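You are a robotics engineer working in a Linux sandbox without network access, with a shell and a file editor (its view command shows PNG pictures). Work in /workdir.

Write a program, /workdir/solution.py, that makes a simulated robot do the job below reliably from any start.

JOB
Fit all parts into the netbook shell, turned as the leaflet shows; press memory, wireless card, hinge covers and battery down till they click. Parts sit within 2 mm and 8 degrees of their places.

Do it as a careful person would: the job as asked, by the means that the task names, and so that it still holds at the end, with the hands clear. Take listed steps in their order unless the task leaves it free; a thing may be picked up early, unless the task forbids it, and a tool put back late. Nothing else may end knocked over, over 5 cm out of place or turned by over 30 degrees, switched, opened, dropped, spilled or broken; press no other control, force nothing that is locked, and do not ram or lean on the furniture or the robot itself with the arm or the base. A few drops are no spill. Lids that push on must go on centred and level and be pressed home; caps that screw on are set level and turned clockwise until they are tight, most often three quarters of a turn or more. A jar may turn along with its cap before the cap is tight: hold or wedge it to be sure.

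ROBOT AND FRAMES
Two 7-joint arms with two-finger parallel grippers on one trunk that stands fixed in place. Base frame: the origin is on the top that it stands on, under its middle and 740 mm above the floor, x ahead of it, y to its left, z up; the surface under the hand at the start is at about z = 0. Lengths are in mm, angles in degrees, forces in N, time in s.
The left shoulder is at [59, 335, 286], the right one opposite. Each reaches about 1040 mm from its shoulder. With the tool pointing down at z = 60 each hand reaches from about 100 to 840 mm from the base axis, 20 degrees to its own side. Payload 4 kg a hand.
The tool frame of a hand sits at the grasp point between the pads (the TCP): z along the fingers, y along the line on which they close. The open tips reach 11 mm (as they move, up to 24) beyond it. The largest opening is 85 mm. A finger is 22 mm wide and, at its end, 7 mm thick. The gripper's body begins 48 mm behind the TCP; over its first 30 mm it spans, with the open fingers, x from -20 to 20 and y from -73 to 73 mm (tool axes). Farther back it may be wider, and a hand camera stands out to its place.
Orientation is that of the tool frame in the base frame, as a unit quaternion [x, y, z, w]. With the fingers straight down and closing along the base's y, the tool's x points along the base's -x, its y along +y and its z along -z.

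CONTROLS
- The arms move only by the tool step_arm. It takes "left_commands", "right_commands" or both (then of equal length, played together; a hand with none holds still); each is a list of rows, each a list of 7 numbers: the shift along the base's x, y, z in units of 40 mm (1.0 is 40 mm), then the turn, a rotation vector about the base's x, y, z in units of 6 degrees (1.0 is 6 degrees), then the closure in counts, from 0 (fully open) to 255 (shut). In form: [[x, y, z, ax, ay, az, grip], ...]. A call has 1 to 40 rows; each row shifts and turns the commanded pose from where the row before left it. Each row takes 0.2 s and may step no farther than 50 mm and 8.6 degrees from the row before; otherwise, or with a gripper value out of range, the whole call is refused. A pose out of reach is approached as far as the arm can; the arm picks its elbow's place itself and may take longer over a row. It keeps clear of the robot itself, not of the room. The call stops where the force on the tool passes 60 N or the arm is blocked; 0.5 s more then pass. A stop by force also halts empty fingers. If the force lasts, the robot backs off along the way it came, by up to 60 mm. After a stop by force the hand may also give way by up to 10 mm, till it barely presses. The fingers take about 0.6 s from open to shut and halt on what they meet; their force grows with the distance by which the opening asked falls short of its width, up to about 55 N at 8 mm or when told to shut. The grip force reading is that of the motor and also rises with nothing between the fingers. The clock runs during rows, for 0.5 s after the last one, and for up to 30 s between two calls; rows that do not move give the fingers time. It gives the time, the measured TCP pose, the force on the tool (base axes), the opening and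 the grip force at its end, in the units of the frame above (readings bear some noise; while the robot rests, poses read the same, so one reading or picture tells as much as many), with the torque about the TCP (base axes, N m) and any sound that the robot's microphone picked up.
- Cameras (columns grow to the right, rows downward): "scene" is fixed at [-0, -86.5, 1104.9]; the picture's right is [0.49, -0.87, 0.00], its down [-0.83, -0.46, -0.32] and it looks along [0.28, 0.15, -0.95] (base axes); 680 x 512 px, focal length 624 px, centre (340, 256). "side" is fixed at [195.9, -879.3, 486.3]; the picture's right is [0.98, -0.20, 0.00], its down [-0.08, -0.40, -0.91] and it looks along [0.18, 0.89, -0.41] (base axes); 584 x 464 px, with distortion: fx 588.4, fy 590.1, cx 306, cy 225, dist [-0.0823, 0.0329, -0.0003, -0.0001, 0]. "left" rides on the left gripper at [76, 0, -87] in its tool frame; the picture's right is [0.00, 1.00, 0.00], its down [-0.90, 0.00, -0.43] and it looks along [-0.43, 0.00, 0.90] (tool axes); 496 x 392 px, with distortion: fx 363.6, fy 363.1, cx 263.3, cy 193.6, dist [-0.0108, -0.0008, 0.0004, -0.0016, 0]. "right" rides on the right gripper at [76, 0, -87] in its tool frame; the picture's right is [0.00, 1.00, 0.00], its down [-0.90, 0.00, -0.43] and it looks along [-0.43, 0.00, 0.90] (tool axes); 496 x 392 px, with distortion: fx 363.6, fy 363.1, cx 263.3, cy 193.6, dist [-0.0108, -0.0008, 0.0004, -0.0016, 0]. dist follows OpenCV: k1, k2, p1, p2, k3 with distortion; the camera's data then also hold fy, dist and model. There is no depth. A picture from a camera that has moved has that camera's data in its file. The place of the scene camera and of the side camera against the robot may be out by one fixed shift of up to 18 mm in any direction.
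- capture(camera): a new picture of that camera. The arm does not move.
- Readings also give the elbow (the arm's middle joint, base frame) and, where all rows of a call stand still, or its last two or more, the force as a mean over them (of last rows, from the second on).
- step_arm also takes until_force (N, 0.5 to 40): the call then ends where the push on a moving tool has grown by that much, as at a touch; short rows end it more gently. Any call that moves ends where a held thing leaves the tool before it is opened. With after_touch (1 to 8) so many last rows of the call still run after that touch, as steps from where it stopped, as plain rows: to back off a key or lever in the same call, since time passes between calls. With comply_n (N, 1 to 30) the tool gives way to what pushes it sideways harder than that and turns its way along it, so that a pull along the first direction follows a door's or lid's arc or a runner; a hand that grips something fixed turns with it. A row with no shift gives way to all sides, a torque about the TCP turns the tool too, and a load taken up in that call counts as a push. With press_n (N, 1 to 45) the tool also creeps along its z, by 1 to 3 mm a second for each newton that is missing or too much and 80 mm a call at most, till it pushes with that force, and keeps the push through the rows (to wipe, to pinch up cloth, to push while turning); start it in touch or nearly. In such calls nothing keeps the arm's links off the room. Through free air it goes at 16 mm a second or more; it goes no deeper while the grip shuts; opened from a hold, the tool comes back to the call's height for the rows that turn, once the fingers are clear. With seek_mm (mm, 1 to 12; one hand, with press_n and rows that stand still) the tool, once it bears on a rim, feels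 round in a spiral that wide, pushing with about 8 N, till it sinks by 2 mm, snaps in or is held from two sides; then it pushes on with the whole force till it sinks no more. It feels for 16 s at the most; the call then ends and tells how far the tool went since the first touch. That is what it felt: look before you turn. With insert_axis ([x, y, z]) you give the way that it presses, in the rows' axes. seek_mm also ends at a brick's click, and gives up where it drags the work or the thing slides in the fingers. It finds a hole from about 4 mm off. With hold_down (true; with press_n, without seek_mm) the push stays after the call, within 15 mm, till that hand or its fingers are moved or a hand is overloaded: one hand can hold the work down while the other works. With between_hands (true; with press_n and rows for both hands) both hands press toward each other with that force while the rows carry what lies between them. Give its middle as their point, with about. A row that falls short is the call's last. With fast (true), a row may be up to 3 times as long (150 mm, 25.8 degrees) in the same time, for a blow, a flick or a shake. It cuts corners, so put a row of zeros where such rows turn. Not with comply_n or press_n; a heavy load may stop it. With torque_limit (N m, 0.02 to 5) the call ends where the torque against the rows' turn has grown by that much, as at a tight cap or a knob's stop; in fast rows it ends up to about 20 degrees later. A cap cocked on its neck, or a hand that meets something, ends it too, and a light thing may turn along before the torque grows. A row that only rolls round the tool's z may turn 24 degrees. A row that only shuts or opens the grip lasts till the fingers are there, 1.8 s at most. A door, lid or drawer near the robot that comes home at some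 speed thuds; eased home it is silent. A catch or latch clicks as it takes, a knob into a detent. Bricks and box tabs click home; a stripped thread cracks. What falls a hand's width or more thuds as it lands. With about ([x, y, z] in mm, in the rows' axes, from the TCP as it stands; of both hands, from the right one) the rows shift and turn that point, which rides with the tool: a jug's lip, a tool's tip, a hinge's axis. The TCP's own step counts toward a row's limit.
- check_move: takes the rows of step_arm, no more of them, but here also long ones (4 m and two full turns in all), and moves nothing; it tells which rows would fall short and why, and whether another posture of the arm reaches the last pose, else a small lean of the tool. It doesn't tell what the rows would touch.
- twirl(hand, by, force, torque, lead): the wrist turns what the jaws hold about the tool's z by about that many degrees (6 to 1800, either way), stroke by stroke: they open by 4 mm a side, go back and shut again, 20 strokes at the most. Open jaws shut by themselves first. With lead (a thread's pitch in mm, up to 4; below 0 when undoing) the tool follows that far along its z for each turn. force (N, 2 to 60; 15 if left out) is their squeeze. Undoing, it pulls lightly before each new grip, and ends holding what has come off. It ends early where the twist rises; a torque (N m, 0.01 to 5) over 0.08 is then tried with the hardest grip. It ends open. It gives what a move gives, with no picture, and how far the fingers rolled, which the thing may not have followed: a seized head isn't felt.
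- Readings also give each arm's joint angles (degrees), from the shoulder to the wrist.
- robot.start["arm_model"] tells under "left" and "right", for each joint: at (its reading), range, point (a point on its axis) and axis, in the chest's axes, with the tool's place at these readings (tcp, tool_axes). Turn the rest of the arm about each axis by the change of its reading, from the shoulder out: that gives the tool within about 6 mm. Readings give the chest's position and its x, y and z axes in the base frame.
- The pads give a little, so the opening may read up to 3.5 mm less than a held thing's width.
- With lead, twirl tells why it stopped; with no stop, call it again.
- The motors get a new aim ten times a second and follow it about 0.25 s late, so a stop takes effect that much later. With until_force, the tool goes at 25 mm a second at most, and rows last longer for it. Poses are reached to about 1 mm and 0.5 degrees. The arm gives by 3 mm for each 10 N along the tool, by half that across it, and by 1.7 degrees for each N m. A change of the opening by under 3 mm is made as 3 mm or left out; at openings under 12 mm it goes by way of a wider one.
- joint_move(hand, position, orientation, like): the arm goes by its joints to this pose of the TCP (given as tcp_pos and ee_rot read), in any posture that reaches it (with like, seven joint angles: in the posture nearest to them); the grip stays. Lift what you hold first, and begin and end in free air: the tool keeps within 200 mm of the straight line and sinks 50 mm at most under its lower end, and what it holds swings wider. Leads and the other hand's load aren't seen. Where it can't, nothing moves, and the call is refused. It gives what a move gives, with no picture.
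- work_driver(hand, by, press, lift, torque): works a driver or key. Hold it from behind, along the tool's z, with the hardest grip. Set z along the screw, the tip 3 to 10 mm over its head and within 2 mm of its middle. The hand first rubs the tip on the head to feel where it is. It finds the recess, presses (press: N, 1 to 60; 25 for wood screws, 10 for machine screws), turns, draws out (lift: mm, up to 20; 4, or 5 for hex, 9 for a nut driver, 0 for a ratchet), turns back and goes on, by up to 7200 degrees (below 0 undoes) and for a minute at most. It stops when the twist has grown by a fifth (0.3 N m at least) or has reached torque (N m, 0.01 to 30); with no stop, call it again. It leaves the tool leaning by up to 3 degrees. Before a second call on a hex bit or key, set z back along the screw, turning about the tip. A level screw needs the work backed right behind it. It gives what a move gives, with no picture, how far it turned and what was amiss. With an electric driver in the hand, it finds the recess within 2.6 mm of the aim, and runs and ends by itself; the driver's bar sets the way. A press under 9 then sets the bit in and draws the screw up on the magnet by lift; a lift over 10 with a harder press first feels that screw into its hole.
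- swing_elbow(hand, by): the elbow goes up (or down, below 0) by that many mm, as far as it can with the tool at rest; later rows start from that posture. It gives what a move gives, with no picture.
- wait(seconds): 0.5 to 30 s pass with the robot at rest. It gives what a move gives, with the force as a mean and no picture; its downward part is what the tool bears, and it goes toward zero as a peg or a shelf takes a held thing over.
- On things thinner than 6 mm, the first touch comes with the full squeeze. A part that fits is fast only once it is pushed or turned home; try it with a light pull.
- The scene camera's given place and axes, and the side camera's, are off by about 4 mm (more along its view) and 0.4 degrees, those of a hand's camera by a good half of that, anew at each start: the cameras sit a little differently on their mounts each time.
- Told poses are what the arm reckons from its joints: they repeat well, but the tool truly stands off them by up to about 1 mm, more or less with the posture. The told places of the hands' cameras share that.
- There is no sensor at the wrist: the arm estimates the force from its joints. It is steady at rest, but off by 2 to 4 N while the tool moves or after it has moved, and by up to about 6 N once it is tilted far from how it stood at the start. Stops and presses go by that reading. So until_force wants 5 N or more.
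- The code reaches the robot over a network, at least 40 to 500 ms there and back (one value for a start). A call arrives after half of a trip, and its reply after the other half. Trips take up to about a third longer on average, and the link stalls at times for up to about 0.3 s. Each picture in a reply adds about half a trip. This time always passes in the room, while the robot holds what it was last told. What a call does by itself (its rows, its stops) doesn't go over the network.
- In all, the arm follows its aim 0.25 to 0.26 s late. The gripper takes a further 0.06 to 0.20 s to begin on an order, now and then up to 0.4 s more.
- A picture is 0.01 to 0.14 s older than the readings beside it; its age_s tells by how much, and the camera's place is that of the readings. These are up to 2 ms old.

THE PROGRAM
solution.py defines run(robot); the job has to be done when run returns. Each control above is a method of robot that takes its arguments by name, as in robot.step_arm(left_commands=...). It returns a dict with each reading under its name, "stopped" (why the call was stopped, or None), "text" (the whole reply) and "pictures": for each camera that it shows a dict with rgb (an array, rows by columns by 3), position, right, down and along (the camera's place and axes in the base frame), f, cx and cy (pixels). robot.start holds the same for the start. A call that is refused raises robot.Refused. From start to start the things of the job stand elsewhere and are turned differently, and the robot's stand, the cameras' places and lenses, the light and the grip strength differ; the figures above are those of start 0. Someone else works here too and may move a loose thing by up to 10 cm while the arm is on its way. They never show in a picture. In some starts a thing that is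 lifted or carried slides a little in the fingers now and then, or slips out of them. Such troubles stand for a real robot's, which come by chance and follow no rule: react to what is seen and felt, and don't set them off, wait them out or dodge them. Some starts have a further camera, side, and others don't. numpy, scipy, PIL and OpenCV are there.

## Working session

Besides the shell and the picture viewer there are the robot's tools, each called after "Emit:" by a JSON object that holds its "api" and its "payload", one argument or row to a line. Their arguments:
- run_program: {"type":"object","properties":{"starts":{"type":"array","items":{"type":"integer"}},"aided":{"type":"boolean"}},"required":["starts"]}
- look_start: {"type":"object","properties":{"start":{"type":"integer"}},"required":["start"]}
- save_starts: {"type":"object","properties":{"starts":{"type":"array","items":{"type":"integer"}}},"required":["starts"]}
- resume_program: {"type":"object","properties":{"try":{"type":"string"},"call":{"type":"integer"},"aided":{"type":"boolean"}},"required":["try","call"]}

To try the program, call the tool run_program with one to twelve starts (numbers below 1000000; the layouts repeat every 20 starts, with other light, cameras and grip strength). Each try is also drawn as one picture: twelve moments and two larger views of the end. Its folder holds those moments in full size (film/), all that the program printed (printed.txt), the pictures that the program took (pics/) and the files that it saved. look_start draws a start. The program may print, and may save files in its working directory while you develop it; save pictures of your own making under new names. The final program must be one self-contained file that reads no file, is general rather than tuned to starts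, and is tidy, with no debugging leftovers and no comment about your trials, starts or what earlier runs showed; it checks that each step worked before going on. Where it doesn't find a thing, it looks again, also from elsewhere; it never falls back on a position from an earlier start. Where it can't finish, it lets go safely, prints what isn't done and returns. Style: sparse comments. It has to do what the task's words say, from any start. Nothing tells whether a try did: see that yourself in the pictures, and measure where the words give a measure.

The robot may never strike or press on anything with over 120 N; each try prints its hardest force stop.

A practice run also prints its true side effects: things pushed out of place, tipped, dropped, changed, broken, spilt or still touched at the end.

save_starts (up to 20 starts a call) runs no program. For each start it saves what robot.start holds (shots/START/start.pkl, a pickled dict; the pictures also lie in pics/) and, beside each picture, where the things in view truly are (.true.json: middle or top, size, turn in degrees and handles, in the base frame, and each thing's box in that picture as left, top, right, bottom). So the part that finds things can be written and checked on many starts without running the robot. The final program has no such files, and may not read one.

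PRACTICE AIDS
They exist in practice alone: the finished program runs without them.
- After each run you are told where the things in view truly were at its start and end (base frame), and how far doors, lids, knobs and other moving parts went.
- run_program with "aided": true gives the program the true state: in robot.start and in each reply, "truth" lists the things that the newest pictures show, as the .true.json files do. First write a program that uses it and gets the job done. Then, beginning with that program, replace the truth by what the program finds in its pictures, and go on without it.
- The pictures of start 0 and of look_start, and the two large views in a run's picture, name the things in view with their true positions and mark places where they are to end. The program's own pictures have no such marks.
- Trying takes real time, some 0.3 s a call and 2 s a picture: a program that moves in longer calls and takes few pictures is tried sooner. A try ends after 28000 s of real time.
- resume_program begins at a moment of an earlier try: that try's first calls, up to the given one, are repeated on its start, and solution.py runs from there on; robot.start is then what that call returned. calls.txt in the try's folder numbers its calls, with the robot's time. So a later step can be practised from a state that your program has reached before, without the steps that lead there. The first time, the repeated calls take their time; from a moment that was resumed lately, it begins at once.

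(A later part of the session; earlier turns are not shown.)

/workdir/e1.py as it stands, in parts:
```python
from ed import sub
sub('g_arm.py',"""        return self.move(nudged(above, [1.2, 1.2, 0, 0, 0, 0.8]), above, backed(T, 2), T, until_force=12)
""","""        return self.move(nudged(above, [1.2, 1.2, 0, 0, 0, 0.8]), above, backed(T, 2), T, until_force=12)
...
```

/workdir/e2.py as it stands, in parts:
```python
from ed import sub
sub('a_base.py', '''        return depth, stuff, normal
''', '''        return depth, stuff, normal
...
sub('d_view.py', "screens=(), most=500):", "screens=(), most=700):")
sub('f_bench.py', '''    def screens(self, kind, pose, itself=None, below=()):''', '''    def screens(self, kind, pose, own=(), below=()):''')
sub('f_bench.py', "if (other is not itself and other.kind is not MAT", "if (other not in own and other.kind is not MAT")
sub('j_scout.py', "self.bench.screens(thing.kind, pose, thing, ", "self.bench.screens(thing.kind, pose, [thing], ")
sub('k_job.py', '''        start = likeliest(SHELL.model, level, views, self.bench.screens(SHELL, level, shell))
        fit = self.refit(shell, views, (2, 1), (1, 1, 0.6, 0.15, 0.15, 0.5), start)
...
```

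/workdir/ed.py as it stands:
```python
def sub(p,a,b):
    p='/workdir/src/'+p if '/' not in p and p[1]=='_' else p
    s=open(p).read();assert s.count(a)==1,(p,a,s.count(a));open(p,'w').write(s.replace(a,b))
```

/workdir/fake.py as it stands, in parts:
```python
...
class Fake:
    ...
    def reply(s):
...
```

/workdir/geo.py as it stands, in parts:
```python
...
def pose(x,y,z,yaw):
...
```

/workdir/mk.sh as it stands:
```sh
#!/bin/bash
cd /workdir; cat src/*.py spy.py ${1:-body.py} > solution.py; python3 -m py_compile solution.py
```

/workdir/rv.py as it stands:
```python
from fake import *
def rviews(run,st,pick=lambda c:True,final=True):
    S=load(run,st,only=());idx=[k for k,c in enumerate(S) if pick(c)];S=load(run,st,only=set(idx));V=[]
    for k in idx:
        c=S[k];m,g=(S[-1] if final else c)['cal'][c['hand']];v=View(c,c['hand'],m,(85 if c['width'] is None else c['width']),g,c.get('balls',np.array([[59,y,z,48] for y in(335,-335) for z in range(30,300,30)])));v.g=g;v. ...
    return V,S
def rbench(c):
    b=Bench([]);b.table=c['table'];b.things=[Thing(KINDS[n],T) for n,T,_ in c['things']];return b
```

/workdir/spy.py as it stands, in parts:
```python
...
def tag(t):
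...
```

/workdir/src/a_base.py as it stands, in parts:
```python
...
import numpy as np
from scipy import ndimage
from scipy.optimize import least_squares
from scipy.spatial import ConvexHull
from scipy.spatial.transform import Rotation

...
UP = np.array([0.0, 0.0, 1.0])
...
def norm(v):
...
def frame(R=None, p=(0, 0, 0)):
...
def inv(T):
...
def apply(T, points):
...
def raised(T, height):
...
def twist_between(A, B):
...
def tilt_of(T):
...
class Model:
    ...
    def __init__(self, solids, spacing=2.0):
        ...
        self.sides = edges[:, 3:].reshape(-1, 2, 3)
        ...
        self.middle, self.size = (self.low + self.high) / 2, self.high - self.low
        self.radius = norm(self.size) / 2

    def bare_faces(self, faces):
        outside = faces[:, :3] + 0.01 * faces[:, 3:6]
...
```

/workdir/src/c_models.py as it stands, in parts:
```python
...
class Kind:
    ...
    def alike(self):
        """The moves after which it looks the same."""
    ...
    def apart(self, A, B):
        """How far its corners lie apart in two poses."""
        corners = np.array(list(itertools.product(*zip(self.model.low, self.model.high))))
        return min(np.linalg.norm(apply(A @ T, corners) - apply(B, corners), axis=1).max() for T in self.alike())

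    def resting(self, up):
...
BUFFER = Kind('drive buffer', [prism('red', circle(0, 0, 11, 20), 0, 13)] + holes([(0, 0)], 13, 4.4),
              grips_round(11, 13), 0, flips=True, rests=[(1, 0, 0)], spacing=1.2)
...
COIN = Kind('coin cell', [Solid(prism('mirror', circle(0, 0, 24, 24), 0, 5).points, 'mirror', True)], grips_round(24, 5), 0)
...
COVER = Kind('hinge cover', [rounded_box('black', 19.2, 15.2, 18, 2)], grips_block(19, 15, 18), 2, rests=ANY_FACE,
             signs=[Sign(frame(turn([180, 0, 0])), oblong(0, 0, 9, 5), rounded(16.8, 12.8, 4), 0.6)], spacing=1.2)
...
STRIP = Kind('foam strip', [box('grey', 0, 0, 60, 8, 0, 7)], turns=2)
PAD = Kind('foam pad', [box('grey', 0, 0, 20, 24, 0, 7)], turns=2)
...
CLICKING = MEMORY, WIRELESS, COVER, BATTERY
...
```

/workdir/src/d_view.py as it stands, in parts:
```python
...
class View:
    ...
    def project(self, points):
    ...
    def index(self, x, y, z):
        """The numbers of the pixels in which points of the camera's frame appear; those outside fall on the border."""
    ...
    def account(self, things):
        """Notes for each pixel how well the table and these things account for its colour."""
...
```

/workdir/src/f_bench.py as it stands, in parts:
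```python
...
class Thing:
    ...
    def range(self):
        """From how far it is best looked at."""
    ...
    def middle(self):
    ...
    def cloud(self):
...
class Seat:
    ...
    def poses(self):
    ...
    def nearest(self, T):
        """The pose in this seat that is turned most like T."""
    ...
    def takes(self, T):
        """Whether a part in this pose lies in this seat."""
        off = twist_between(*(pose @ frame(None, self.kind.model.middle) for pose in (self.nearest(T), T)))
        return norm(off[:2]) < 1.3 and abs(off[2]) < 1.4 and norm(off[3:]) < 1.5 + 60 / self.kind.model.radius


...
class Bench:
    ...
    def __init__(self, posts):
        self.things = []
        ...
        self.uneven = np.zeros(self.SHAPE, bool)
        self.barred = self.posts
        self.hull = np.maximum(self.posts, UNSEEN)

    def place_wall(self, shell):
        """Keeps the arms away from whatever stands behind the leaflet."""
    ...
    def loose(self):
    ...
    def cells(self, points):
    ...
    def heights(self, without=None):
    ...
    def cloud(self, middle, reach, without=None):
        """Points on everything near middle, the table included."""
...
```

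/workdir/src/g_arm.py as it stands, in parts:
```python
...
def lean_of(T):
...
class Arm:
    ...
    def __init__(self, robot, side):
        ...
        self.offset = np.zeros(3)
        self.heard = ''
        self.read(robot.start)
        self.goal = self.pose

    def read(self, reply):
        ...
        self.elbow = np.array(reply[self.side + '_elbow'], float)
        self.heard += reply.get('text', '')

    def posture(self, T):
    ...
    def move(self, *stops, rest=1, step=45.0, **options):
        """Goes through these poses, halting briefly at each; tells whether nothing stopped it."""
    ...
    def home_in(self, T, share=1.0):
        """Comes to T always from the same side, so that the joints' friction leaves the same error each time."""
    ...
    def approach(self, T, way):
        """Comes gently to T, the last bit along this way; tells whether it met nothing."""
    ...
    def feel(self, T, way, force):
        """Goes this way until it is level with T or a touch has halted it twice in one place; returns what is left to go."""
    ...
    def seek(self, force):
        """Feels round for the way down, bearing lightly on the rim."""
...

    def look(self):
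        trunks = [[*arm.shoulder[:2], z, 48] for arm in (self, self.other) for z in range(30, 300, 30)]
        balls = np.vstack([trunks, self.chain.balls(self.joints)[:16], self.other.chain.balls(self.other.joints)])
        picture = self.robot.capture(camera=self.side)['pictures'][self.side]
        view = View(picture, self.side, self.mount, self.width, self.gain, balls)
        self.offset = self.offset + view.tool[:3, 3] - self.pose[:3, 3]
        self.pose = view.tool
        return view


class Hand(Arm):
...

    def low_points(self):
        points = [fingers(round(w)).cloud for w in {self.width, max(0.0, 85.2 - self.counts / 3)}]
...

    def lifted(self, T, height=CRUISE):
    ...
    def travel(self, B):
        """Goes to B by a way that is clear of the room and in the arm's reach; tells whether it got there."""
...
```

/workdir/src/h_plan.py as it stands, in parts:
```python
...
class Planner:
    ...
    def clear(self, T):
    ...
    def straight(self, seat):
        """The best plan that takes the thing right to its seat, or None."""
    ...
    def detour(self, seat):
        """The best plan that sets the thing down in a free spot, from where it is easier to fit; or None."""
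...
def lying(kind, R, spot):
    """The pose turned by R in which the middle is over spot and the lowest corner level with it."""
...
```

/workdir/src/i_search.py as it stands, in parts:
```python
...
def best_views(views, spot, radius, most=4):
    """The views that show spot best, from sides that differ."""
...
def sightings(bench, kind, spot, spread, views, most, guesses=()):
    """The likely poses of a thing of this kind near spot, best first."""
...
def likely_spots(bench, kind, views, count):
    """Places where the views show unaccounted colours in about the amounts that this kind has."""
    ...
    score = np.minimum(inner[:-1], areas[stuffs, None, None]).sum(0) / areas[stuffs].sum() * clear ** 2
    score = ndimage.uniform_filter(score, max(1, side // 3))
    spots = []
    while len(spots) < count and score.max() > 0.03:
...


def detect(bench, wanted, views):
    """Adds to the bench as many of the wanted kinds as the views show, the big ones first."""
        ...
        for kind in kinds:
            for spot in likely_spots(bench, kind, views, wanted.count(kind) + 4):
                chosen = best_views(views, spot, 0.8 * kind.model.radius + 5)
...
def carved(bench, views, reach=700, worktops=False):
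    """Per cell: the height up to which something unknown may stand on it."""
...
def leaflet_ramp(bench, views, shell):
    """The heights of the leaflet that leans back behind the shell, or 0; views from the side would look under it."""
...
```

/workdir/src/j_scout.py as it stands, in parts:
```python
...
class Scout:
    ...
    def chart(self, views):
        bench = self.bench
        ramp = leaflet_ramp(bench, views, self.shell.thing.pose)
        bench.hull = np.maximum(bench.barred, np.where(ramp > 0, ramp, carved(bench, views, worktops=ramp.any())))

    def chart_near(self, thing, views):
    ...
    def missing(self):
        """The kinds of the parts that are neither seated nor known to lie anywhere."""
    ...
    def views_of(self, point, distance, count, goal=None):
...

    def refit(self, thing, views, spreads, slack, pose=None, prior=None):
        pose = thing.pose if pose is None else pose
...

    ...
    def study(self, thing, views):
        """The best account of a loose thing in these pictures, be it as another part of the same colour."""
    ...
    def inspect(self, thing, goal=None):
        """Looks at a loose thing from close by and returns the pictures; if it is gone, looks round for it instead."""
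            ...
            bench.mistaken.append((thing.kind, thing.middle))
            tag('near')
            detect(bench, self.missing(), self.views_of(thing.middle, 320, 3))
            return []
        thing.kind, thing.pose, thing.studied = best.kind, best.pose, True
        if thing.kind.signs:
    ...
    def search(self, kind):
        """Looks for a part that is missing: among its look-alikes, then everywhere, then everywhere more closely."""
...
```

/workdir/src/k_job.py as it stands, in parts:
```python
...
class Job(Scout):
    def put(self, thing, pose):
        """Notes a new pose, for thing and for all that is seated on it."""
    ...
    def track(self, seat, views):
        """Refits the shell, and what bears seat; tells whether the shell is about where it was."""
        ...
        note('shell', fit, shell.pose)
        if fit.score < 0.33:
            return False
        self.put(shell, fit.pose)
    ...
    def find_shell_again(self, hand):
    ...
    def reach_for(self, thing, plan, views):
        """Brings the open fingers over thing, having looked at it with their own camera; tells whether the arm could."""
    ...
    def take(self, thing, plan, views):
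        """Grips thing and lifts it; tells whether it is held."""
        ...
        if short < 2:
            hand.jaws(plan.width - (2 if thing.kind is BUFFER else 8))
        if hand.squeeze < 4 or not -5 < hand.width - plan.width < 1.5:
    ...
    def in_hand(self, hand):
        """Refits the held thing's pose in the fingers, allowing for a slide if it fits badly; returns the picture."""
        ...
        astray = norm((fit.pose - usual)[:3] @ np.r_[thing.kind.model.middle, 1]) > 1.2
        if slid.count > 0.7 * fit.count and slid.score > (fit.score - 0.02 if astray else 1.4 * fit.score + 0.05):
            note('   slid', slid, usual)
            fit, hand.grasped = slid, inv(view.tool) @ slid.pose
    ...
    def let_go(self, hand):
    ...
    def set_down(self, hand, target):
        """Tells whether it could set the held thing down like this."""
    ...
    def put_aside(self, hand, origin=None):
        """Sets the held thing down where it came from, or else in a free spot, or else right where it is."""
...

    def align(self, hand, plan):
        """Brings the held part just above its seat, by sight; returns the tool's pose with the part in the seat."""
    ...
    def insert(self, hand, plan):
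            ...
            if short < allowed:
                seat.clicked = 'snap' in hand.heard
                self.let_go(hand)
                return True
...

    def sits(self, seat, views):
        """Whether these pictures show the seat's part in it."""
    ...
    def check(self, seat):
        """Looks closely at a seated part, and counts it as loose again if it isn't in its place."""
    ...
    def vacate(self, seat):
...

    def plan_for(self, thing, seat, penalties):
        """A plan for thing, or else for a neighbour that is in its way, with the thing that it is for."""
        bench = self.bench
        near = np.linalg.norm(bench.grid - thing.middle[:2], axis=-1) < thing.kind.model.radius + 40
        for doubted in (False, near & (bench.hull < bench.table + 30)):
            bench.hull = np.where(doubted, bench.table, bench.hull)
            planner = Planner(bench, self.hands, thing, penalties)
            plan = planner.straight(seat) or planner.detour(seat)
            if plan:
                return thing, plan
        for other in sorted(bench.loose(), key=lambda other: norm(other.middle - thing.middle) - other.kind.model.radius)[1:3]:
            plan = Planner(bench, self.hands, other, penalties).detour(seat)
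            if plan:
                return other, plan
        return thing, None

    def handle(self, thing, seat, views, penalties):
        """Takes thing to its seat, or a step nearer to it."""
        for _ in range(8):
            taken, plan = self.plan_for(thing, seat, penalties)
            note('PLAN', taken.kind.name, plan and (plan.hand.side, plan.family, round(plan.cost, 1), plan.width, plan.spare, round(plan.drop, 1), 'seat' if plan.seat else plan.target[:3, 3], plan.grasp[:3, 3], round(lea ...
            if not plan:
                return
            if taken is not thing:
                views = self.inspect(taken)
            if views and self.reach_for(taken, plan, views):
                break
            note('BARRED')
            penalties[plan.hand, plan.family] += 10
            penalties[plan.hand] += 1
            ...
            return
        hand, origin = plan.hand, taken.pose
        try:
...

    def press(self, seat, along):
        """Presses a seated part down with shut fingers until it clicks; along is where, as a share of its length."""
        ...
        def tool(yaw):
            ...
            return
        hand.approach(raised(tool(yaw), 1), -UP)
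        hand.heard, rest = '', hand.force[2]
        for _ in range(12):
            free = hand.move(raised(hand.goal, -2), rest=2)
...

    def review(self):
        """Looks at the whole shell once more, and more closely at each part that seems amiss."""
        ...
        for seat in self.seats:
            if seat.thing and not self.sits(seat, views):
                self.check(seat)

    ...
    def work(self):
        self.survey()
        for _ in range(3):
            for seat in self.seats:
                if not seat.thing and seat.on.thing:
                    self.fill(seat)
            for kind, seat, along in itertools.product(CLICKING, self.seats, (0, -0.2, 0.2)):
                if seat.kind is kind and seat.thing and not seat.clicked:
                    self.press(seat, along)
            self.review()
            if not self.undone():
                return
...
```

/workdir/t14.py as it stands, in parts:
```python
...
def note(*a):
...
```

```bash
cd /workdir && cat > e3.py <<'EOF'
from ed import sub
# boxes
sub('a_base.py', """        self.radius = norm(self.size) / 2
""", """        self.radius = norm(self.size) / 2
        self.box = np.array(list(itertools.product(*zip(self.low, self.high))))
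""")
sub('c_models.py', """        corners = np.array(list(itertools.product(*zip(self.model.low, self.model.high))))
        return min(np.linalg.norm(apply(A @ T, corners) - apply(B, corners), axis=1).max() for T in self.alike())
""", """        return min(np.linalg.norm(apply(A @ T - B, self.model.box), axis=1).max() for T in self.alike())
""")
sub('f_bench.py', """        off = twist_between(*(pose @ frame(None, self.kind.model.middle) for pose in (self.nearest(T), T)))
        return norm(off[:2]) < 1.3 and abs(off[2]) < 1.4 and norm(off[3:]) < 1.5 + 60 / self.kind.model.radius
""", """        off = apply(T - self.nearest(T), self.kind.model.box)
        return norm(off.mean(0)[:2]) < 1.3 and abs(off.mean(0)[2]) < 1.4 and np.linalg.norm(off, axis=1).max() < 2.2
""")
sub('f_bench.py', """        self.barred = self.posts
""", """        self.barred = self.posts
        self.leaflet = np.zeros(self.SHAPE)
""")
# snaps
sub('g_arm.py', "        self.heard = ''\n", "        self.snaps = 0\n")
sub('g_arm.py', "        self.heard += reply.get('text', '')\n", "        self.snaps += 'snap' in reply.get('text', '')\n")
# scout
sub('j_scout.py', """        ramp = leaflet_ramp(bench, views, self.shell.thing.pose)
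        bench.hull = np.maximum(bench.barred, np.where(ramp > 0, ramp, carved(bench, views, worktops=ramp.any())))
""", """        ramp = bench.leaflet = leaflet_ramp(bench, views, self.shell.thing.pose)
        bench.hull = np.maximum(bench.barred, np.where(ramp > 0, ramp, carved(bench, views, worktops=ramp.any())))
""")
sub('j_scout.py', """    def refit(self, thing""", """    def look_round(self, point):
        \"\"\"Looks for missing parts round point, and takes off the map what is no longer there.\"\"\"
        bench = self.bench
        tag('near')
        views = self.views_of(point, 320, 3)
        detect(bench, self.missing(), views)
        bench.hull = np.maximum.reduce([bench.barred, bench.leaflet, np.minimum(bench.hull, carved(bench, views, 400))])

    def refit(self, thing""")
sub('j_scout.py', """            tag('near')
            detect(bench, self.missing(), self.views_of(thing.middle, 320, 3))
            return []
""", """            self.look_round(thing.middle)
            return []
""")
# job
sub('k_job.py', "        if fit.score < 0.33:\n", "        if fit.score < 0.36:\n")
sub('k_job.py', "plan.width - (2 if thing.kind is BUFFER else 8)", "plan.width - (2.8 if thing.kind is BUFFER else 8)")
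sub('k_job.py', """        if slid.count > 0.7 * fit.count and slid.score > (fit.score - 0.02 if astray else 1.4 * fit.score + 0.05):
""", """        needed = -0.02 if astray else min(0.4 * fit.score + 0.05, 1.8 / math.sqrt(fit.count + 1))
        if slid.count > 0.7 * fit.count and slid.score > fit.score + needed:
""")
s=open('src/k_job.py').read()
a=s.index('    def align(');b=s.index('    def sits(')
s=s[:a]+'''    def align(self, hand, plan, wary):
        """Brings the held part just above its seat, by sight; returns the tool's pose with the part in the seat,
        or None if it is wary and has lost sight of the shell."""
        seat, corners = plan.seat, hand.held.kind.model.corners
        hover = seat.rim + 2
        end = seat.nearest(plan.target) @ inv(hand.hold)
        hand.approach(raised(end, hover), -UP)
        for k in range(7):
            tag('hover')
            if not self.track(seat, [self.in_hand(hand)]) and wary:
                return None
            place = seat.nearest(plan.target)
            end, off = place @ inv(hand.hold), apply(hand.pose @ hand.hold - raised(place, hover), corners)
            note('off', off.mean(0), np.abs(off).max(0))
            if np.linalg.norm(off[:, :2], axis=1).max() < 0.35 + 0.06 * k:
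                break
            hand.home_in(raised(end, hover + np.clip(off[:, 2].mean(), 0, 1.5)), 0.6 if k and norm(off.mean(0)) < 1.2 else 1.0)
        return end

    def insert(self, hand, plan):
        """Lowers the held part into its seat and lets go; tells whether it went in."""
        seat, descents = plan.seat, 0
        allowed = max(plan.drop + 1.6, seat.rim - 6)
        for attempt in range(5):
            if descents == 3 or not hand.travel(hand.lifted(seat.nearest(plan.target) @ inv(hand.hold))):
                break
            tag('carry')
            snaps, wary = hand.snaps, attempt - descents < 2
            end = self.align(hand, plan, wary) if self.track(seat, [self.in_hand(hand)]) or not wary else None
            if end is None:
                hand.move(hand.lifted(hand.goal), step=12)
                self.find_shell_again(hand)
                continue
            short = hand.feel(raised(end, plan.drop - 1), -UP, 9) + plan.drop - 1
            note('down', short, (hand.pose - end)[:3, 3], hand.force)
            if short > allowed and descents and hand.snaps == snaps:
                hand.seek(9)
                short = hand.pose[2, 3] - end[2, 3]
                note('sought', short, (hand.pose - end)[:3, 3], hand.force)
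            seat.clicked = seat.kind in CLICKING and hand.snaps > snaps
            if short < allowed or seat.clicked:
                self.let_go(hand)
                return True
            descents += 1
            hand.move(raised(hand.goal, seat.rim + 6 - short), step=6)
        return False

'''+s[b:]
a=s.index('    def plan_for(');b=s.index('        hand, origin = plan.hand')
s=s[:a]+'''    def plan_for(self, thing, seat, penalties):
        """A plan that takes thing to seat, or else to a free spot; if there is none, low unknown things by it are doubted."""
        bench = self.bench
        near = np.linalg.norm(bench.grid - thing.middle[:2], axis=-1) < thing.kind.model.radius + 40
        for doubted in (False, near & (bench.hull < bench.table + 30)):
            bench.hull = np.where(doubted, bench.table, bench.hull)
            planner = Planner(bench, self.hands, thing, penalties)
            plan = (thing.kind is seat.kind and planner.straight(seat)) or planner.detour(seat)
            if plan:
                return plan
        return None

    def handle(self, thing, seat, views, penalties):
        """Takes thing to seat, or a step nearer to it; tells whether there was a way to try."""
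        for _ in range(8):
            plan = self.plan_for(thing, seat, penalties)
            note('PLAN', thing.kind.name, plan and (plan.hand.side, plan.family, round(plan.cost, 1), plan.width, plan.spare, round(plan.drop, 1), 'seat' if plan.seat else plan.target[:3, 3], plan.grasp[:3, 3], round(lean_of(thing.pose @ plan.grasp)), round(lean_of(plan.target @ plan.grasp))))
            if not plan:
                return False
            if self.reach_for(thing, plan, views):
                self.carry(thing, plan, views, penalties)
                return True
            note('BARRED')
            penalties[plan.hand, plan.family] += 10
            penalties[plan.hand] += 1
        return False

    def carry(self, thing, plan, views, penalties):
'''+s[b:]
a=s.index('        hand, origin = plan.hand');b=s.index('    def press(')
s=s[:a]+'''        hand, seat, origin = plan.hand, plan.seat, thing.pose
        try:
            if not self.take(thing, plan, views):
                note('NOT TAKEN')
            elif not (self.insert(hand, plan) if seat else self.set_down(hand, plan.target)):
                note('PUT ASIDE')
                penalties[hand, plan.family] += 3
                self.put_aside(hand, origin)
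            elif seat:
                seat.thing, thing.seat = thing, seat
                self.check(seat)
        except Slipped:
            note('SLIPPED')
            self.let_go(hand)
            spot = thing.middle
            spot[2] = min(self.bench.heights(thing)[self.bench.cells(spot)], spot[2])
            thing.pose = lying(thing.kind, thing.pose[:3, :3], spot)
        penalties[hand, plan.family] += 1

    def make_room(self, thing, seat):
        """Moves one of the parts that lie close to thing out of the way."""
        def gap(other):
            return spatial.KDTree(other.cloud()[:, :2]).query(thing.cloud()[:, :2])[0].min()

        for other in sorted(self.bench.loose(), key=gap):
            if other is not thing and gap(other) < 45:
                views = self.inspect(other)
                if views and self.handle(other, seat, views, collections.Counter()):
                    return

    def fill(self, seat, anew=False):
        """Gets a part into seat; with anew, one that seems to lie in it already is taken out first."""
        goal, penalties, searches, impasses = seat.poses()[0][:3, 3], collections.Counter(), 0, 0
        note('==== FILL', seat.kind.name)
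        for _ in range(10):
            parts = [thing for thing in self.bench.loose() if thing.kind is seat.kind]
            if seat.thing or impasses == 5 or (not parts and searches == 2):
                return
            if not parts:
                searches += 1
                self.search(seat.kind)
                continue
            thing = min(parts, key=lambda part: norm(part.middle - goal))
            views = self.inspect(thing, goal)
            if not views or thing.kind is not seat.kind:
                continue
            if norm(thing.pose[:3, 3] - goal) < 25 and self.track(seat, views) and seat.takes(thing.pose) and not anew:
                seat.thing, thing.seat = thing, seat
                self.put(thing, seat.nearest(thing.pose))
            elif not self.handle(thing, seat, views, penalties):
                impasses += 1
                penalties.clear()
                if impasses % 2:
                    self.look_round(thing.middle)
                else:
                    self.make_room(thing, seat)
            anew = False

'''+s[b:]
open('src/k_job.py','w').write(s)
sub('k_job.py', """        hand.heard, rest = '', hand.force[2]
""", """        rest = hand.force[2]
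""")
sub('k_job.py', """        hand.approach(raised(tool(yaw), 1), -UP)
""", """        snaps = hand.snaps
        hand.approach(raised(tool(yaw), 1), -UP)
""")
sub('k_job.py', "            seat.clicked = 'snap' in hand.heard\n", "            seat.clicked = hand.snaps > snaps\n")
sub('k_job.py', """    def review(self):""", """    def click(self, seat):
        \"\"\"Presses a seated part home. One that won't click is seated anew, unless it may have clicked by itself before.\"\"\"
        for last in (False, True):
            for along in (0, -0.2, 0.2):
                if seat.thing and not seat.clicked:
                    self.press(seat, along)
            if seat.thing and not seat.clicked:
                self.check(seat)
            if seat.thing and sum(hand.snaps for hand in self.hands) > sum(other.clicked for other in self.seats):
                seat.clicked = True
            if seat.clicked or last:
                return
            if seat.thing:
                self.vacate(seat)
            self.fill(seat, anew=True)

    def review(self):""")
sub('k_job.py', """            if seat.thing and not self.sits(seat, views):
""", """            bearing = any(other.on is seat and other.thing for other in self.seats)
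            if seat.thing and not bearing and not self.sits(seat, views):
""")
sub('k_job.py', """        for _ in range(3):
            for seat in self.seats:
                if not seat.thing and seat.on.thing:
                    self.fill(seat)
            for kind, seat, along in itertools.product(CLICKING, self.seats, (0, -0.2, 0.2)):
                if seat.kind is kind and seat.thing and not seat.clicked:
                    self.press(seat, along)
""", """        for _ in range(3):
            self.bench.mistaken = []
            for seat in self.seats:
                if not seat.thing and seat.on.thing:
                    self.fill(seat)
            for kind, seat in itertools.product(CLICKING, self.seats):
                if seat.kind is kind and seat.thing and not seat.clicked:
                    self.click(seat)
""")
sub('a_base.py', "from scipy import ndimage\nfrom scipy.optimize import least_squares\nfrom scipy.spatial import ConvexHull\n", "from scipy import ndimage\nfrom scipy.optimize import least_squares\nfrom scipy.spatial import ConvexHull, KDTree\n")
sub('k_job.py', "spatial.KDTree", "KDTree")
EOF
python3 e3.py && ./mk.sh && echo ok; cat fake.py dev.py | head -80
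```

```text
ok
from sv import *
import dev
dev.note=lambda *a:None;dev.tag=lambda t:None
KINDS={k.name:k for k in globals().values() if isinstance(k,Kind)}
class Fake:
    class Refused(Exception): pass
    def __init__(s,st):
        s.start=pickle.load(open(f'/workdir/shots/{st}/start.pkl','rb'));s.ch={h:Chain(s.start,h) for h in('left','right')}
        s.q={h:np.array(s.start[h+'_joint angles']) for h in s.ch};s.T={h:s.ch[h].place(s.q[h])[2] for h in s.ch};s.t=0;s.lo=np.full(7,999.);s.hi=-s.lo;s.w={h:85.2 for h in s.ch}
    def reply(s):
        r={'stopped':None,'text':''}
        for h in s.ch:
            P,A,T=s.ch[h].place(s.q[h]);r.update({h+'_tcp_pos':T[:3,3],h+'_ee_rot':Rotation.from_matrix(T[:3,:3]).as_quat(),h+'_force':[0,0,0],h+'_grip_width':s.w[h],h+'_joint angles':s.q[h],h+'_elbow':P[3]})
        return r
    def check_move(s,**k): s.t+=.4;return {'text':'ok'}
    def step_arm(s,**k):
        h='left' if 'left_commands' in k else 'right';s.t+=.9
        for r in k[h+'_commands']:
            r=np.array(r);assert norm(r[:3])*40<=50 and norm(r[3:6])*6<=8.6,r
            s.T[h]=frame(turn(r[3:6]*6)@s.T[h][:3,:3],s.T[h][:3,3]+r[:3]*40);s.q[h]=s.ch[h].follow(s.q[h],s.T[h]);s.t+=.2;s.lo=np.minimum(s.lo,s.q[h]);s.hi=np.maximum(s.hi,s.q[h]);s.w[h]=85.2-r[6]/3
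        return s.reply()
    def joint_move(s,hand,position,orientation,like):
        q=np.array(like,float);T=frame(Rotation.from_quat(orientation).as_matrix(),position);c=s.ch[hand];A=c.place(q)[2]
        for k in np.linspace(0,1,20): q=c.follow(q,nudged(A,k*twist_between(A,T)))
        dev_=[c.place(s.q[hand]+k*(q-s.q[hand]))[2][:3,3]-position for k in np.linspace(0,1,21)]
        if os.environ.get('JM'): print('jm',hand,s.q[hand].round(),q.round(),np.round(dev_).min(0),np.round(dev_).max(0))
        s.q[hand]=q;s.T[hand]=T;s.t+=3;return s.reply()
    def swing_elbow(s,hand,by):
        c=s.ch[hand];q=s.q[hand];z0=c.place(q)[0][3,2];s.t+=1.5
        for it in range(60):
            P,A,T=c.place(q);n=np.linalg.svd(np.vstack([np.cross(A,T[:3,3]-P).T/300,A.T]))[2][-1]
            q2=max((c.follow(q+d*3*n,s.T[hand]) for d in(-1,1)),key=lambda q:c.place(q)[0][3,2]);z=c.place(q2)[0][3,2]
            if z<=P[3,2] or z>z0+by or np.abs(q2).max()>174: break
            q=q2
        s.q[hand]=q;return s.reply()
def setup(st):
    r=Fake(st);j=Job(r);b=j.bench
    hull,b.table,th=pickle.load(open(f'/workdir/v/bench{st}.pkl','rb'))
    b.things=[Thing(KINDS[n],T) for n,T in th];j.shell.thing=b.things[0];b.place_wall(b.things[0].pose);b.hull=np.maximum(b.barred,hull)
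    for h in j.hands: h.look=lambda h=h:type('V',(),{'camera':h.pose@MOUNT,'side':h.side})()
    for h in j.hands: h.peek(20)
    return r,j
FAILS=collections.Counter()
_f=Arm.foresees
def foresees(self,stops):
    joints, others = self.joints, self.other.chain.balls(self.other.joints)[4:]
    least = np.minimum(0, self.chain.margins(joints, others) - 2)
    for T in sum(self.legs(stops), []):
        joints = self.chain.follow(joints, T);m=self.chain.margins(joints, others)-least
        if (m<0).any(): FAILS[(['q%dlo'%k for k in range(1,8)]+['q%dhi'%k for k in range(1,8)]+['stand','other'])[m.argmin()]]+=1;return False
    return True
Arm.foresees=foresees
import sys,glob,pickle,json,time
sys.path.insert(0,'/workdir')
from geo import tile,ortho,proj,tri,onz
for f in sorted(glob.glob('/workdir/src/*.py')):
    exec(compile(open(f).read(),f,'exec'))
np.set_printoptions(precision=2,suppress=True,linewidth=170)
def load(run,start='*',only=None):
    d=glob.glob(f'/workdir/runs/{run:03d}_start{start}')[0];S=pickle.load(open(d+'/shots.pkl','rb'))
    P=sorted((f for f in glob.glob(d+'/pics/*.png') if not f.split('/')[-1].startswith('000')),key=lambda f:int(f.split('/')[-1].split('_')[0]))
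    for k,c in enumerate(S):
        if c['rgb'] is None and (only is None or k in only): c['rgb']=cv2.imread(P[k])[:,:,::-1].copy()
    return S
def draw(view,items,scale=3,crop=None,screens=None,rot=True):
    im=cv2.resize(view.rgb[:,:,::-1],None,fx=scale,fy=scale,interpolation=cv2.INTER_CUBIC);pts=[]
    for model,T in items:
        o=Outline(view,model,T,3,screens(view) if screens else (),most=3000)
        if not len(o.points): continue
        off,w,J=o.match(T,1.2);pts.append(o.uv)
        for uv,ww in zip(o.uv,w/np.where(o.crease,.5,1)):
            p=((uv+.5)*scale-.5)*8
            cv2.circle(im,(int(p[0]),int(p[1])),8,(0,255,0) if ww>.4 else (255,0,255),-1,cv2.LINE_AA,3)
    if crop and pts:
        p=np.vstack(pts);c=(p.min(0)+p.max(0))/2*scale;r=max((p.max(0)-p.min(0)).max()*scale*.62,20)
        f=crop/2/r;im=cv2.warpAffine(im,np.array([[f,0,crop/2-f*c[0]],[0,f,crop/2-f*c[1]]]),(crop,crop),flags=cv2.INTER_LINEAR)
    elif crop: im=cv2.resize(im,(crop,crop))
    return cv2.rotate(im,cv2.ROTATE_180) if rot else im
def shape_fit(build,par,free,obs,spreads=(3,2,1.2,.8,.8),sig=None,screens=None,pprior=3.0,verbose=True):
    """obs: list of [view,T]; each view gets its own pose with prior sig about its T."""
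```

```bash
cd /workdir && python3 - <<'EOF'
from ed import sub
sub('g_arm.py', """    def low_points(self):""", """    def look(self):
        view = super().look()
        if self.held:
            self.held.pose = view.tool @ self.hold
        return view

    def low_points(self):""")
sub('k_job.py', "            if seat.thing and not bearing and not self.sits(seat, views):\n", "            if seat.thing and not (bearing or seat.clicked or self.sits(seat, views)):\n")
sub('k_job.py', """                seat.thing, thing.seat = thing, seat
                self.check(seat)
""", """                seat.thing, thing.seat = thing, seat
                if not seat.clicked:
                    self.check(seat)
""")
EOF
head -c 1500 sv.py; echo; echo ----; head -c 2500 t1.py; echo ----; head -c 2000 t2.py; ls runs
```

```text
from dev import *
def note(*a): pass
def tag(t): pass
RUN={**{s:11 for s in [0,2,3,4,5,6,7,8,9]},**{s:12 for s in [1,10,11,12,13,14,16,17,18,19]},15:10}
def shots(s): return load(RUN[s],s)
import os
cal=pickle.load(open('/workdir/cal.pkl','rb'))
gains=pickle.load(open('/workdir/gains.pkl','rb'))
NAMES={'green main board':BOARD,'coin cell':COIN,'copper heat sink':SINK,'flat fan':FAN,'port board':PORT,'flash drive':DRIVE,'card reader':READER,'charging inlet':INLET,'netbook speaker':SPEAKER,'drive buffer':BUFFER,'lid hinge':HINGE,'blue memory module':MEMORY,'wireless card':WIRELESS,'hinge cover':COVER}
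def centred(kind,R,c): return frame(R,np.array(c,float)-R@kind.model.middle)
def truth(s):
    th={}
    for f in glob.glob(f'/workdir/shots/{s}/pics/*.true.json'):
        for x in json.load(open(f))['things']: th[(x['name'],tuple(x['centre']))]=x
    return list(th.values())
def views(s):
    V=[]
    for c in shots(s):
        v=View(c,c['hand'],cal[s][0][c['hand']],c['width'] or 85,gains[s,int(c['hand']=='left')]);v.tag=c['tag'];v.g=gains[s,int(c['hand']=='left')];v.hand=c['hand'];V.append(v)
    return V
def rays_of(v,uv):
    K=np.array([[v.f[0],0,v.c[0]],[0,v.f[1],v.c[1]],[0,0,1.]])
    n=cv2.undistortPoints(np.array(uv,float).reshape(-1,1,2),K,np.array(v.dist)).reshape(-1,2)
    return unit(np.c_[n,np.ones(len(n))])@v.camera[:3,:3].T
def render(v,model,T):
    m=v.silhouette(model,T,1);vv,uu=np.nonzero(m);out=np.full(m.shape,-1);nz=np.zeros(m.shape)
    if len(vv):
       
----
from kin import *
class R: pass
for run,st in((5,0),(5,1),(6,0)):
    r=R();r.start=pickle.load(open(f'shots/{st}/start.pkl','rb'));A={s:Arm(r,s) for s in('left','right')};E=[]
    for l in open(f'runs/{run:03d}_start{st}/log.txt'):
        m=re.search(r'step (\w) .* q (\[.*?\])',l)
        if not m: continue
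        side={'l':'left','r':'right'}[m[1]];q=eval(m[2]);a=A[side]
        ch={k:np.array(v,float) for k,v in r.start['arm_model'][side].items()}
        P,T=fk(ch,q);T=shifted(T,r.start['chest position']);p=a.posture(T)
        e=(round(p[2]-q[5]),round(wrap(p[3]+q[6]*a.outward)))
        if e not in E:E.append(e)
    print(E)
print(a.upper,a.fore,a.wrist)
----
exec(open('/workdir/solution.py').read())
np.set_printoptions(precision=1,suppress=True,linewidth=170)
import json,sys
class R: pass
def setup(st):
    r=R();r.start=pickle.load(open(f'shots/{st}/start.pkl','rb'));r.start['truth']=json.load(open(f'shots/{st}/pics/000_scene.true.json'))['things']
    j=Job(r);b=j.bench
    coin=[t for t in r.start['truth'] if t['name']=='coin cell'][0]
    S=flat(*coin['centre'][:2],8,coin['yaw'])@flat(315,157)
    j.shell.thing=Thing(SHELL,S);b.things=[j.shell.thing,Thing(mat_kind(700,310),S@flat(5,-21,-8))]
    for t in r.start['truth']:
        k=NAMES[t['name']];th=Thing(k,centred(k,rz(t['yaw'])@turn([t['tilt'] if t['tilt']>60 else 0,0,0]),t['centre']));b.things.append(th)
    b.things+=[Thing(COVER,S@flat(-122,-237,-8)),Thing(COVER,S@flat(200,-215,-8)),Thing(BATTERY,S@flat(-45,-160,0,-9))]
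    q=apply(inv(S),np.dstack([b.grid,b.hull]))
    b.hull=np.maximum(b.hull,np.where((abs(q[...,0]-15)<215)&(q[...,1]>170),np.minimum(280,(q[...,1]-168)*2),0))
    return j
j=setup(int(sys.argv[1]));b=j.bench
for seat in j.seats:
    th=[t for t in b.things if t.kind is seat.kind and not t.seat][0]
    for it in range(3):
        t0=time.time();P=Planner(b,j.hands,th,set());p=P.straight(seat) or P.detour(seat)
        if not p: print(seat.kind.name,'NONE');break
        tips=apply(p.grasp,[0,0,tip_reach(p.width)])
        print('%-14s %.1fs %s c%.1f w%.0f sp%.1f'%(seat.kind.name,time.time()-t0,p.hand.side[0],p.cost,p.width,p.spare),'tips',tips,'y',p.grasp[:3,1],'lean %.0f %.0f'%(lean_of(th.pose@p.grasp),lean_of(p.target@p.grasp)),'' if p.seat else ('detour',p.target[:3,3],tilt_of(p.target)))
        if p.seat:break
        th.pose=lying(th.kind,rz(yaw_of(p.target)),apply(p.target,th.kind.model.middle)*[1,1,0]+[0,0,8]) if tilt_of(p.target)<30 else p.target
    th.pose=seat.poses()[0];th.seat=seat;seat.thing=th
002_start0
003_start0
004_start18
005_start0
005_start1
006_start0
007_start0
008_start0
009_start0
010_start1
010_start15
011_start0
011_start1
011_start2
011_start3
011_start4
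011_start5
011_start6
011_start7
011_start8
011_start9
012_start1
012_start10
012_start11
012_start12
012_start13
012_start14
012_start16
012_start17
012_start18
012_start19
013_start0
013_start1
013_start2
013_start3
013_start4
013_start5
013_start6
013_start7
013_start8
013_start9
014_start0
014_start2
014_start4
014_start6
015_start1
015_start10
015_start11
015_start12
015_start13
015_start14
015_start15
015_start3
015_start5
015_start7
015_start8
015_start9
```

```bash
cd /workdir && cat > t22.py <<'EOF'
# t22.py run starts : replays the survey's detect + chart, and the first inspections of the coin
from m21 import *
run=int(sys.argv[1])
for st in map(int,sys.argv[2:]):
    t0=time.time()
    V,S=rviews(run,st,lambda c:c['tag'] in('first','over','survey','calib') and not any(s for _,_,s in c['things']))
    first=next(c for c in S if c['tag'].startswith('inspect'))
    r=Fake(st%20);j=Job(r);b=j.bench;b.table=first['table'];b.things=[Thing(KINDS[n],T) for n,T,_ in first['things'][:2]];j.shell.thing=b.things[0]
    b.place_wall(b.things[0].pose)
    detect(b,[seat.kind for seat in j.seats]+[STRIP,STRIP,PAD],V);j.chart(V)
    old=[Thing(KINDS[n],T) for n,T,_ in first['things'][2:]];msg=[]
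    for t in old:
        d=min([norm(t.middle-u.middle) for u in b.things if u.kind is t.kind]+[999])
        if d>4: msg.append('%s %.0f'%(t.kind.name,d))
    for u in b.things[2:]:
        d=min([norm(t.middle-u.middle) for t in old if u.kind is t.kind]+[999])
        if d>4: msg.append('new %s %.0f'%(u.kind.name,d))
    hs=[]
    for t in b.loose():
        near=np.linalg.norm(b.grid-t.middle[:2],axis=-1)<t.kind.model.radius+20
        if b.hull[near].max()>b.table+14: hs.append('%s %.0f'%(t.kind.name,b.hull[near].max()))
    print(st,'missing',[k.name for k in j.missing()],msg,'| hull',hs,'%.0fs'%(time.time()-t0),flush=True)
    ks=[k for k,c in enumerate(S) if c['tag']=='inspect coin cell']
    groups=[ks[i:i+3] for i in range(0,len(ks),3)]
    for g in groups[:4]:
        W,_=rviews(run,st,lambda c:c['n'] in [S[k]['n'] for k in g])
        j.bench=b2=rbench(S[g[0]]);th=next(t for t in b2.things if t.kind is COIN)
        best=j.study(th,W);after=next((T for n,T,_ in S[g[-1]+1]['things'] if n=='coin cell'),None)
        print('   coin',g,best.kind.name,best.middle,'tilt %.0f c%.2f e%.2f q%.2f'%(tilt_of(best.pose),best.colours,best.edges,best.quality),None if after is None else apply(after,COIN.model.middle)-best.middle,flush=True)
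EOF
export OMP_NUM_THREADS=1 OPENBLAS_NUM_THREADS=1; (python3 t22.py 15 11 13 1 3 5 7 > v/o1.txt 2>&1 &) ; python3 t22.py 15 8 9 10 12 14 15 > v/o2.txt 2>&1; sleep 20; cat v/o1.txt v/o2.txt
```

```text
11 missing [] [] | hull ['battery 110', 'main board 19'] 39s
   coin [117, 118, 119] coin cell [244.42 264.09  16.96] tilt 0 c0.97 e0.61 q1.55 [ 0.22 -0.21  0.35]
   coin [121, 122, 123] coin cell [237.49 264.31  13.54] tilt 17 c0.84 e0.32 q0.90 None
   coin [127, 128, 129] coin cell [237.07 265.38  15.56] tilt 28 c0.95 e0.54 q1.30 None
   coin [334, 335, 336] coin cell [305.34 248.65  11.48] tilt 15 c0.84 e0.19 q0.66 None
13 missing [] [] | hull ['battery 110', 'main board 18'] 40s
   coin [214, 215, 216] coin cell [245.68 314.5   16.74] tilt 2 c0.93 e0.83 q1.71 [ 0.01 -0.   -0.01]
1 missing [] [] | hull ['main board 24', 'heat sink 24'] 39s
   coin [117, 118, 119] coin cell [ 198.24 -133.59   17.65] tilt 0 c0.97 e0.81 q1.77 [-0.   -0.01  0.01]
3 missing [] [] | hull ['main board 20', 'port board 28'] 41s
   coin [126, 127, 128] coin cell [246.18 315.28  17.2 ] tilt 0 c0.98 e0.74 q1.70 [-0. -0.  0.]
5 missing [] ['new foam strip 999'] | hull ['battery 125'] 43s
   coin [106, 107, 108] coin cell [246.61 315.29  17.7 ] tilt 0 c0.98 e0.78 q1.76 [-0.   -0.01  0.01]
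7 missing [] [] | hull [] 46s
   coin [109, 110, 111] coin cell [196.83 215.62  18.13] tilt 0 c0.94 e0.82 q1.74 [-0.  0. -0.]
8 missing [] [] | hull ['drive buffer 20'] 41s
   coin [114, 115, 116] coin cell [196.18 314.38  16.56] tilt 0 c0.98 e0.78 q1.74 [0.01 0.   0.01]
9 missing [] [] | hull ['charging inlet 28', 'drive buffer 20'] 41s
   coin [143, 144, 145] coin cell [246.98 315.    16.81] tilt 2 c0.98 e0.84 q1.77 [ 0.01 -0.04  0.15]
10 missing [] [] | hull ['main board 24', 'heat sink 24'] 41s
   coin [108, 109, 110] coin cell [246.18 265.    16.88] tilt 0 c0.98 e0.75 q1.71 [ 0.01 -0.    0.03]
12 missing [] [] | hull ['speaker 110'] 43s
   coin [160, 161, 162] coin cell [195.13 314.92  16.95] tilt 0 c0.98 e0.80 q1.68 [0.   0.01 0.01]
14 missing ['hinge cover'] ['hinge cover 191'] | hull [] 43s
   coin [144, 145, 146] coin cell [247.03 264.6   16.76] tilt 0 c0.98 e0.82 q1.77 [ 0.   -0.    0.02]
15 missing [] [] | hull ['main board 20'] 41s
   coin [133, 134, 135] coin cell [245.9   64.34  17.2 ] tilt 0 c0.95 e0.67 q1.61 [-0.03  0.04  0.03]
```

```bash
cd /workdir && export OMP_NUM_THREADS=1 OPENBLAS_NUM_THREADS=1; grep -n "hinge cover" runs/015_start14/log.txt | head -12; cat > t23.py <<'EOF'
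from m21 import *
import dev
run,st=int(sys.argv[1]),int(sys.argv[2])
dev.note=lambda *a: a[0] and a[1] in sys.argv[3:] and print(*a)
V,S=rviews(run,st,lambda c:c['tag'] in('first','over','survey','calib') and not any(s for _,_,s in c['things']))
first=next(c for c in S if c['tag'].startswith('inspect'))
r=Fake(st%20);j=Job(r);b=j.bench;b.table=first['table'];b.things=[Thing(KINDS[n],T) for n,T,_ in first['things'][:2]];j.shell.thing=b.things[0]
b.place_wall(b.things[0].pose)
detect(b,[seat.kind for seat in j.seats]+[STRIP,STRIP,PAD],V)
for v in V: v.account(b.things)
for n in sys.argv[3:]: print(n,np.array(likely_spots(b,KINDS[n],V,10)))
EOF
python3 t23.py 15 14 'hinge cover'
```

```text
112:  seen hinge cover [ 149.64 -293.58    7.18] c0.46 e0.66 s0.00 q1.12 4
114:  seen hinge cover [ 111.51 -105.98    8.43] c0.31 e0.64 s0.00 q0.95 3
1373:==== FILL hinge cover
1378:  #866 pic 208 left inspect hinge cover
1381:  #869 pic 209 left inspect hinge cover
1385:  #873 pic 210 left inspect hinge cover
1386:study hinge cover 3 ('hinge cover', array([ 111.53, -106.27,    8.84]), 0, 'c0.56 e0.67 q1.22')
1388:touch up hinge cover s0.68 n406 [-0.01 -0.   -0.   -0.01  0.04 -0.01]
1390:PLAN hinge cover ('left', 0, np.float64(0.8), 19, 4.0, 0.0, 'seat', array([ 0.  ,  0.  , 32.36]), 0, 0)
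1395:touch up hinge cover s0.69 n545 [-0.03  0.01 -0.03  0.    0.05  0.06]
1396:touch up hinge cover s0.73 n138 [-0.03  0.07  0.02  0.01  0.01  0.19]
1434:  #899 pic 215 left check hinge cover
  seen hinge cover [ 149.63 -293.59    7.19] c0.45 e0.66 s0.00 q1.11 4
hinge cover [[ 452.5  157.5   17.9]
 [ 482.5  157.5   17.9]
 [ 117.5 -102.5   17.9]
 [ 467.5  172.5   17.9]
 [  42.5 -497.5   17.9]
 [ 452.5  242.5   17.9]
 [  57.5 -482.5   17.9]
 [  42.5   -7.5   17.9]
 [  22.5   32.5   17.9]
 [ 777.5 -362.5   17.9]]
```

```bash
cd /workdir && export OMP_NUM_THREADS=1 OPENBLAS_NUM_THREADS=1; cat > t24.py <<'EOF'
from m21 import *
run,st=15,14
V,S=rviews(run,st,lambda c:c['tag'] in('first','over','survey','calib') and not any(s for _,_,s in c['things']))
first=next(c for c in S if c['tag'].startswith('inspect'))
b=rbench(first);cov=[t for t in b.things if t.kind is COVER]
for t in cov: b.things.remove(t)
for v in V: v.account(b.things)
sp=likely_spots(b,COVER,V,10);print(np.array(sp))
spot=min(sp,key=lambda s:norm(s-[111,-106,8]))
ch=best_views(V,spot,.8*COVER.model.radius+5);print([v.k for v in ch])
for i in range(4):
    for s in sightings(b,COVER,spot,3+COVER.model.radius/7,ch,6)[:2]: print(i,s.middle,'c%.2f e%.2f q%.2f'%(s.colours,s.edges,s.quality))
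ims=[]
for v in ch:
    u=v.project(spot[None])[0].round().astype(int);im=np.hstack([v.rgb[:,:,::-1],np.repeat((v.known*255).astype(np.uint8)[...,None],3,2)]) 
    a=cv2.getRectSubPix(v.rgb[:,:,::-1].copy(),(100,100),tuple(map(float,u)));k=cv2.getRectSubPix((v.known*255).astype(np.uint8),(100,100),tuple(map(float,u)))
    ims.append(cv2.resize(np.vstack([a,np.repeat(k[...,None],3,2)]),None,fx=3,fy=3))
cv2.imwrite('v/a.png',np.hstack(ims))
EOF
python3 t24.py
```

```text
[[ 452.5  157.5   17.9]
 [ 152.5 -297.5   17.9]
 [ 482.5  157.5   17.9]
 [ 117.5 -102.5   17.9]
 [ 467.5  172.5   17.9]
 [  42.5 -497.5   17.9]
 [ 452.5  242.5   17.9]
 [  57.5 -482.5   17.9]
 [  42.5   -7.5   17.9]
 [  22.5   32.5   17.9]]
[14, 8, 18]
0 [ 111.5  -105.99    8.43] c0.30 e0.64 q0.94
0 [ 112.23 -105.78    8.22] c0.33 e0.63 q0.91
1 [ 111.5  -105.98    8.41] c0.30 e0.64 q0.94
1 [ 111.55 -105.99    8.43] c0.31 e0.65 q0.91
2 [ 111.52 -105.99    8.43] c0.31 e0.64 q0.95
2 [ 112.25 -105.79    8.22] c0.33 e0.63 q0.90
3 [ 111.47 -106.      8.4 ] c0.30 e0.65 q0.95
3 [ 112.29 -105.59    8.74] c0.31 e0.65 q0.91
```

View /workdir/v/a.png

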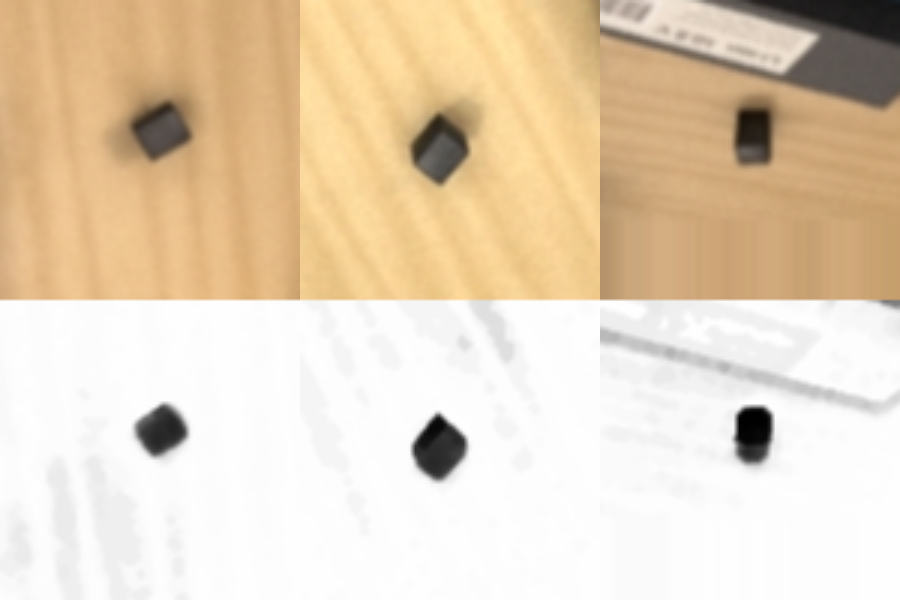

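```bash
cd /workdir && export OMP_NUM_THREADS=1 OPENBLAS_NUM_THREADS=1; python3 - <<'EOF'
from ed import sub
sub('i_search.py', "    score = ndimage.uniform_filter(score, max(1, side // 3))\n", "    score = ndimage.uniform_filter(score, max(1, side // 3)) * (np.maximum(bench.leaflet, bench.barred) < 20)\n")
sub('i_search.py', "wanted.count(kind) + 4)", "wanted.count(kind) + 5)")
sub('/workdir/t22.py', "    detect(b,", "    j.chart(V);detect(b,")
sub('/workdir/t22.py', "groups[:4]", "groups[:0]")
EOF
(python3 t22.py 15 11 13 1 3 5 7 > v/o1.txt 2>&1; python3 t22.py 14 0 2 >> v/o1.txt 2>&1 ) & python3 t22.py 15 8 9 10 12 14 15 > v/o2.txt 2>&1; python3 t22.py 14 4 6 >> v/o2.txt 2>&1; wait; cat v/o1.txt v/o2.txt
```

```text
11 missing [] [] | hull ['battery 110', 'main board 19'] 44s
13 missing [] [] | hull ['battery 110', 'main board 18'] 39s
1 missing [] [] | hull ['main board 24', 'heat sink 24'] 42s
3 missing [] [] | hull ['main board 20', 'port board 28'] 45s
5 missing [] ['new foam strip 999'] | hull ['battery 125'] 44s
7 missing [] [] | hull [] 48s
0 missing [] [] | hull ['hinge 28'] 47s
2 missing [] ['new foam strip 999'] | hull ['main board 28'] 46s
8 missing [] [] | hull ['drive buffer 20'] 44s
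9 missing [] [] | hull ['charging inlet 28', 'drive buffer 20'] 37s
10 missing [] [] | hull ['main board 24', 'heat sink 24'] 40s
12 missing [] [] | hull ['speaker 110'] 45s
14 missing [] [] | hull [] 42s
15 missing [] [] | hull ['main board 20'] 42s
4 missing [] [] | hull ['hinge 17'] 44s
6 missing [] [] | hull ['main board 36'] 43s
```

```bash
cd /workdir && ./mk.sh && mkdir -p old/m16 && cp -r src solution.py old/m16/
```

```text
(no output)
```

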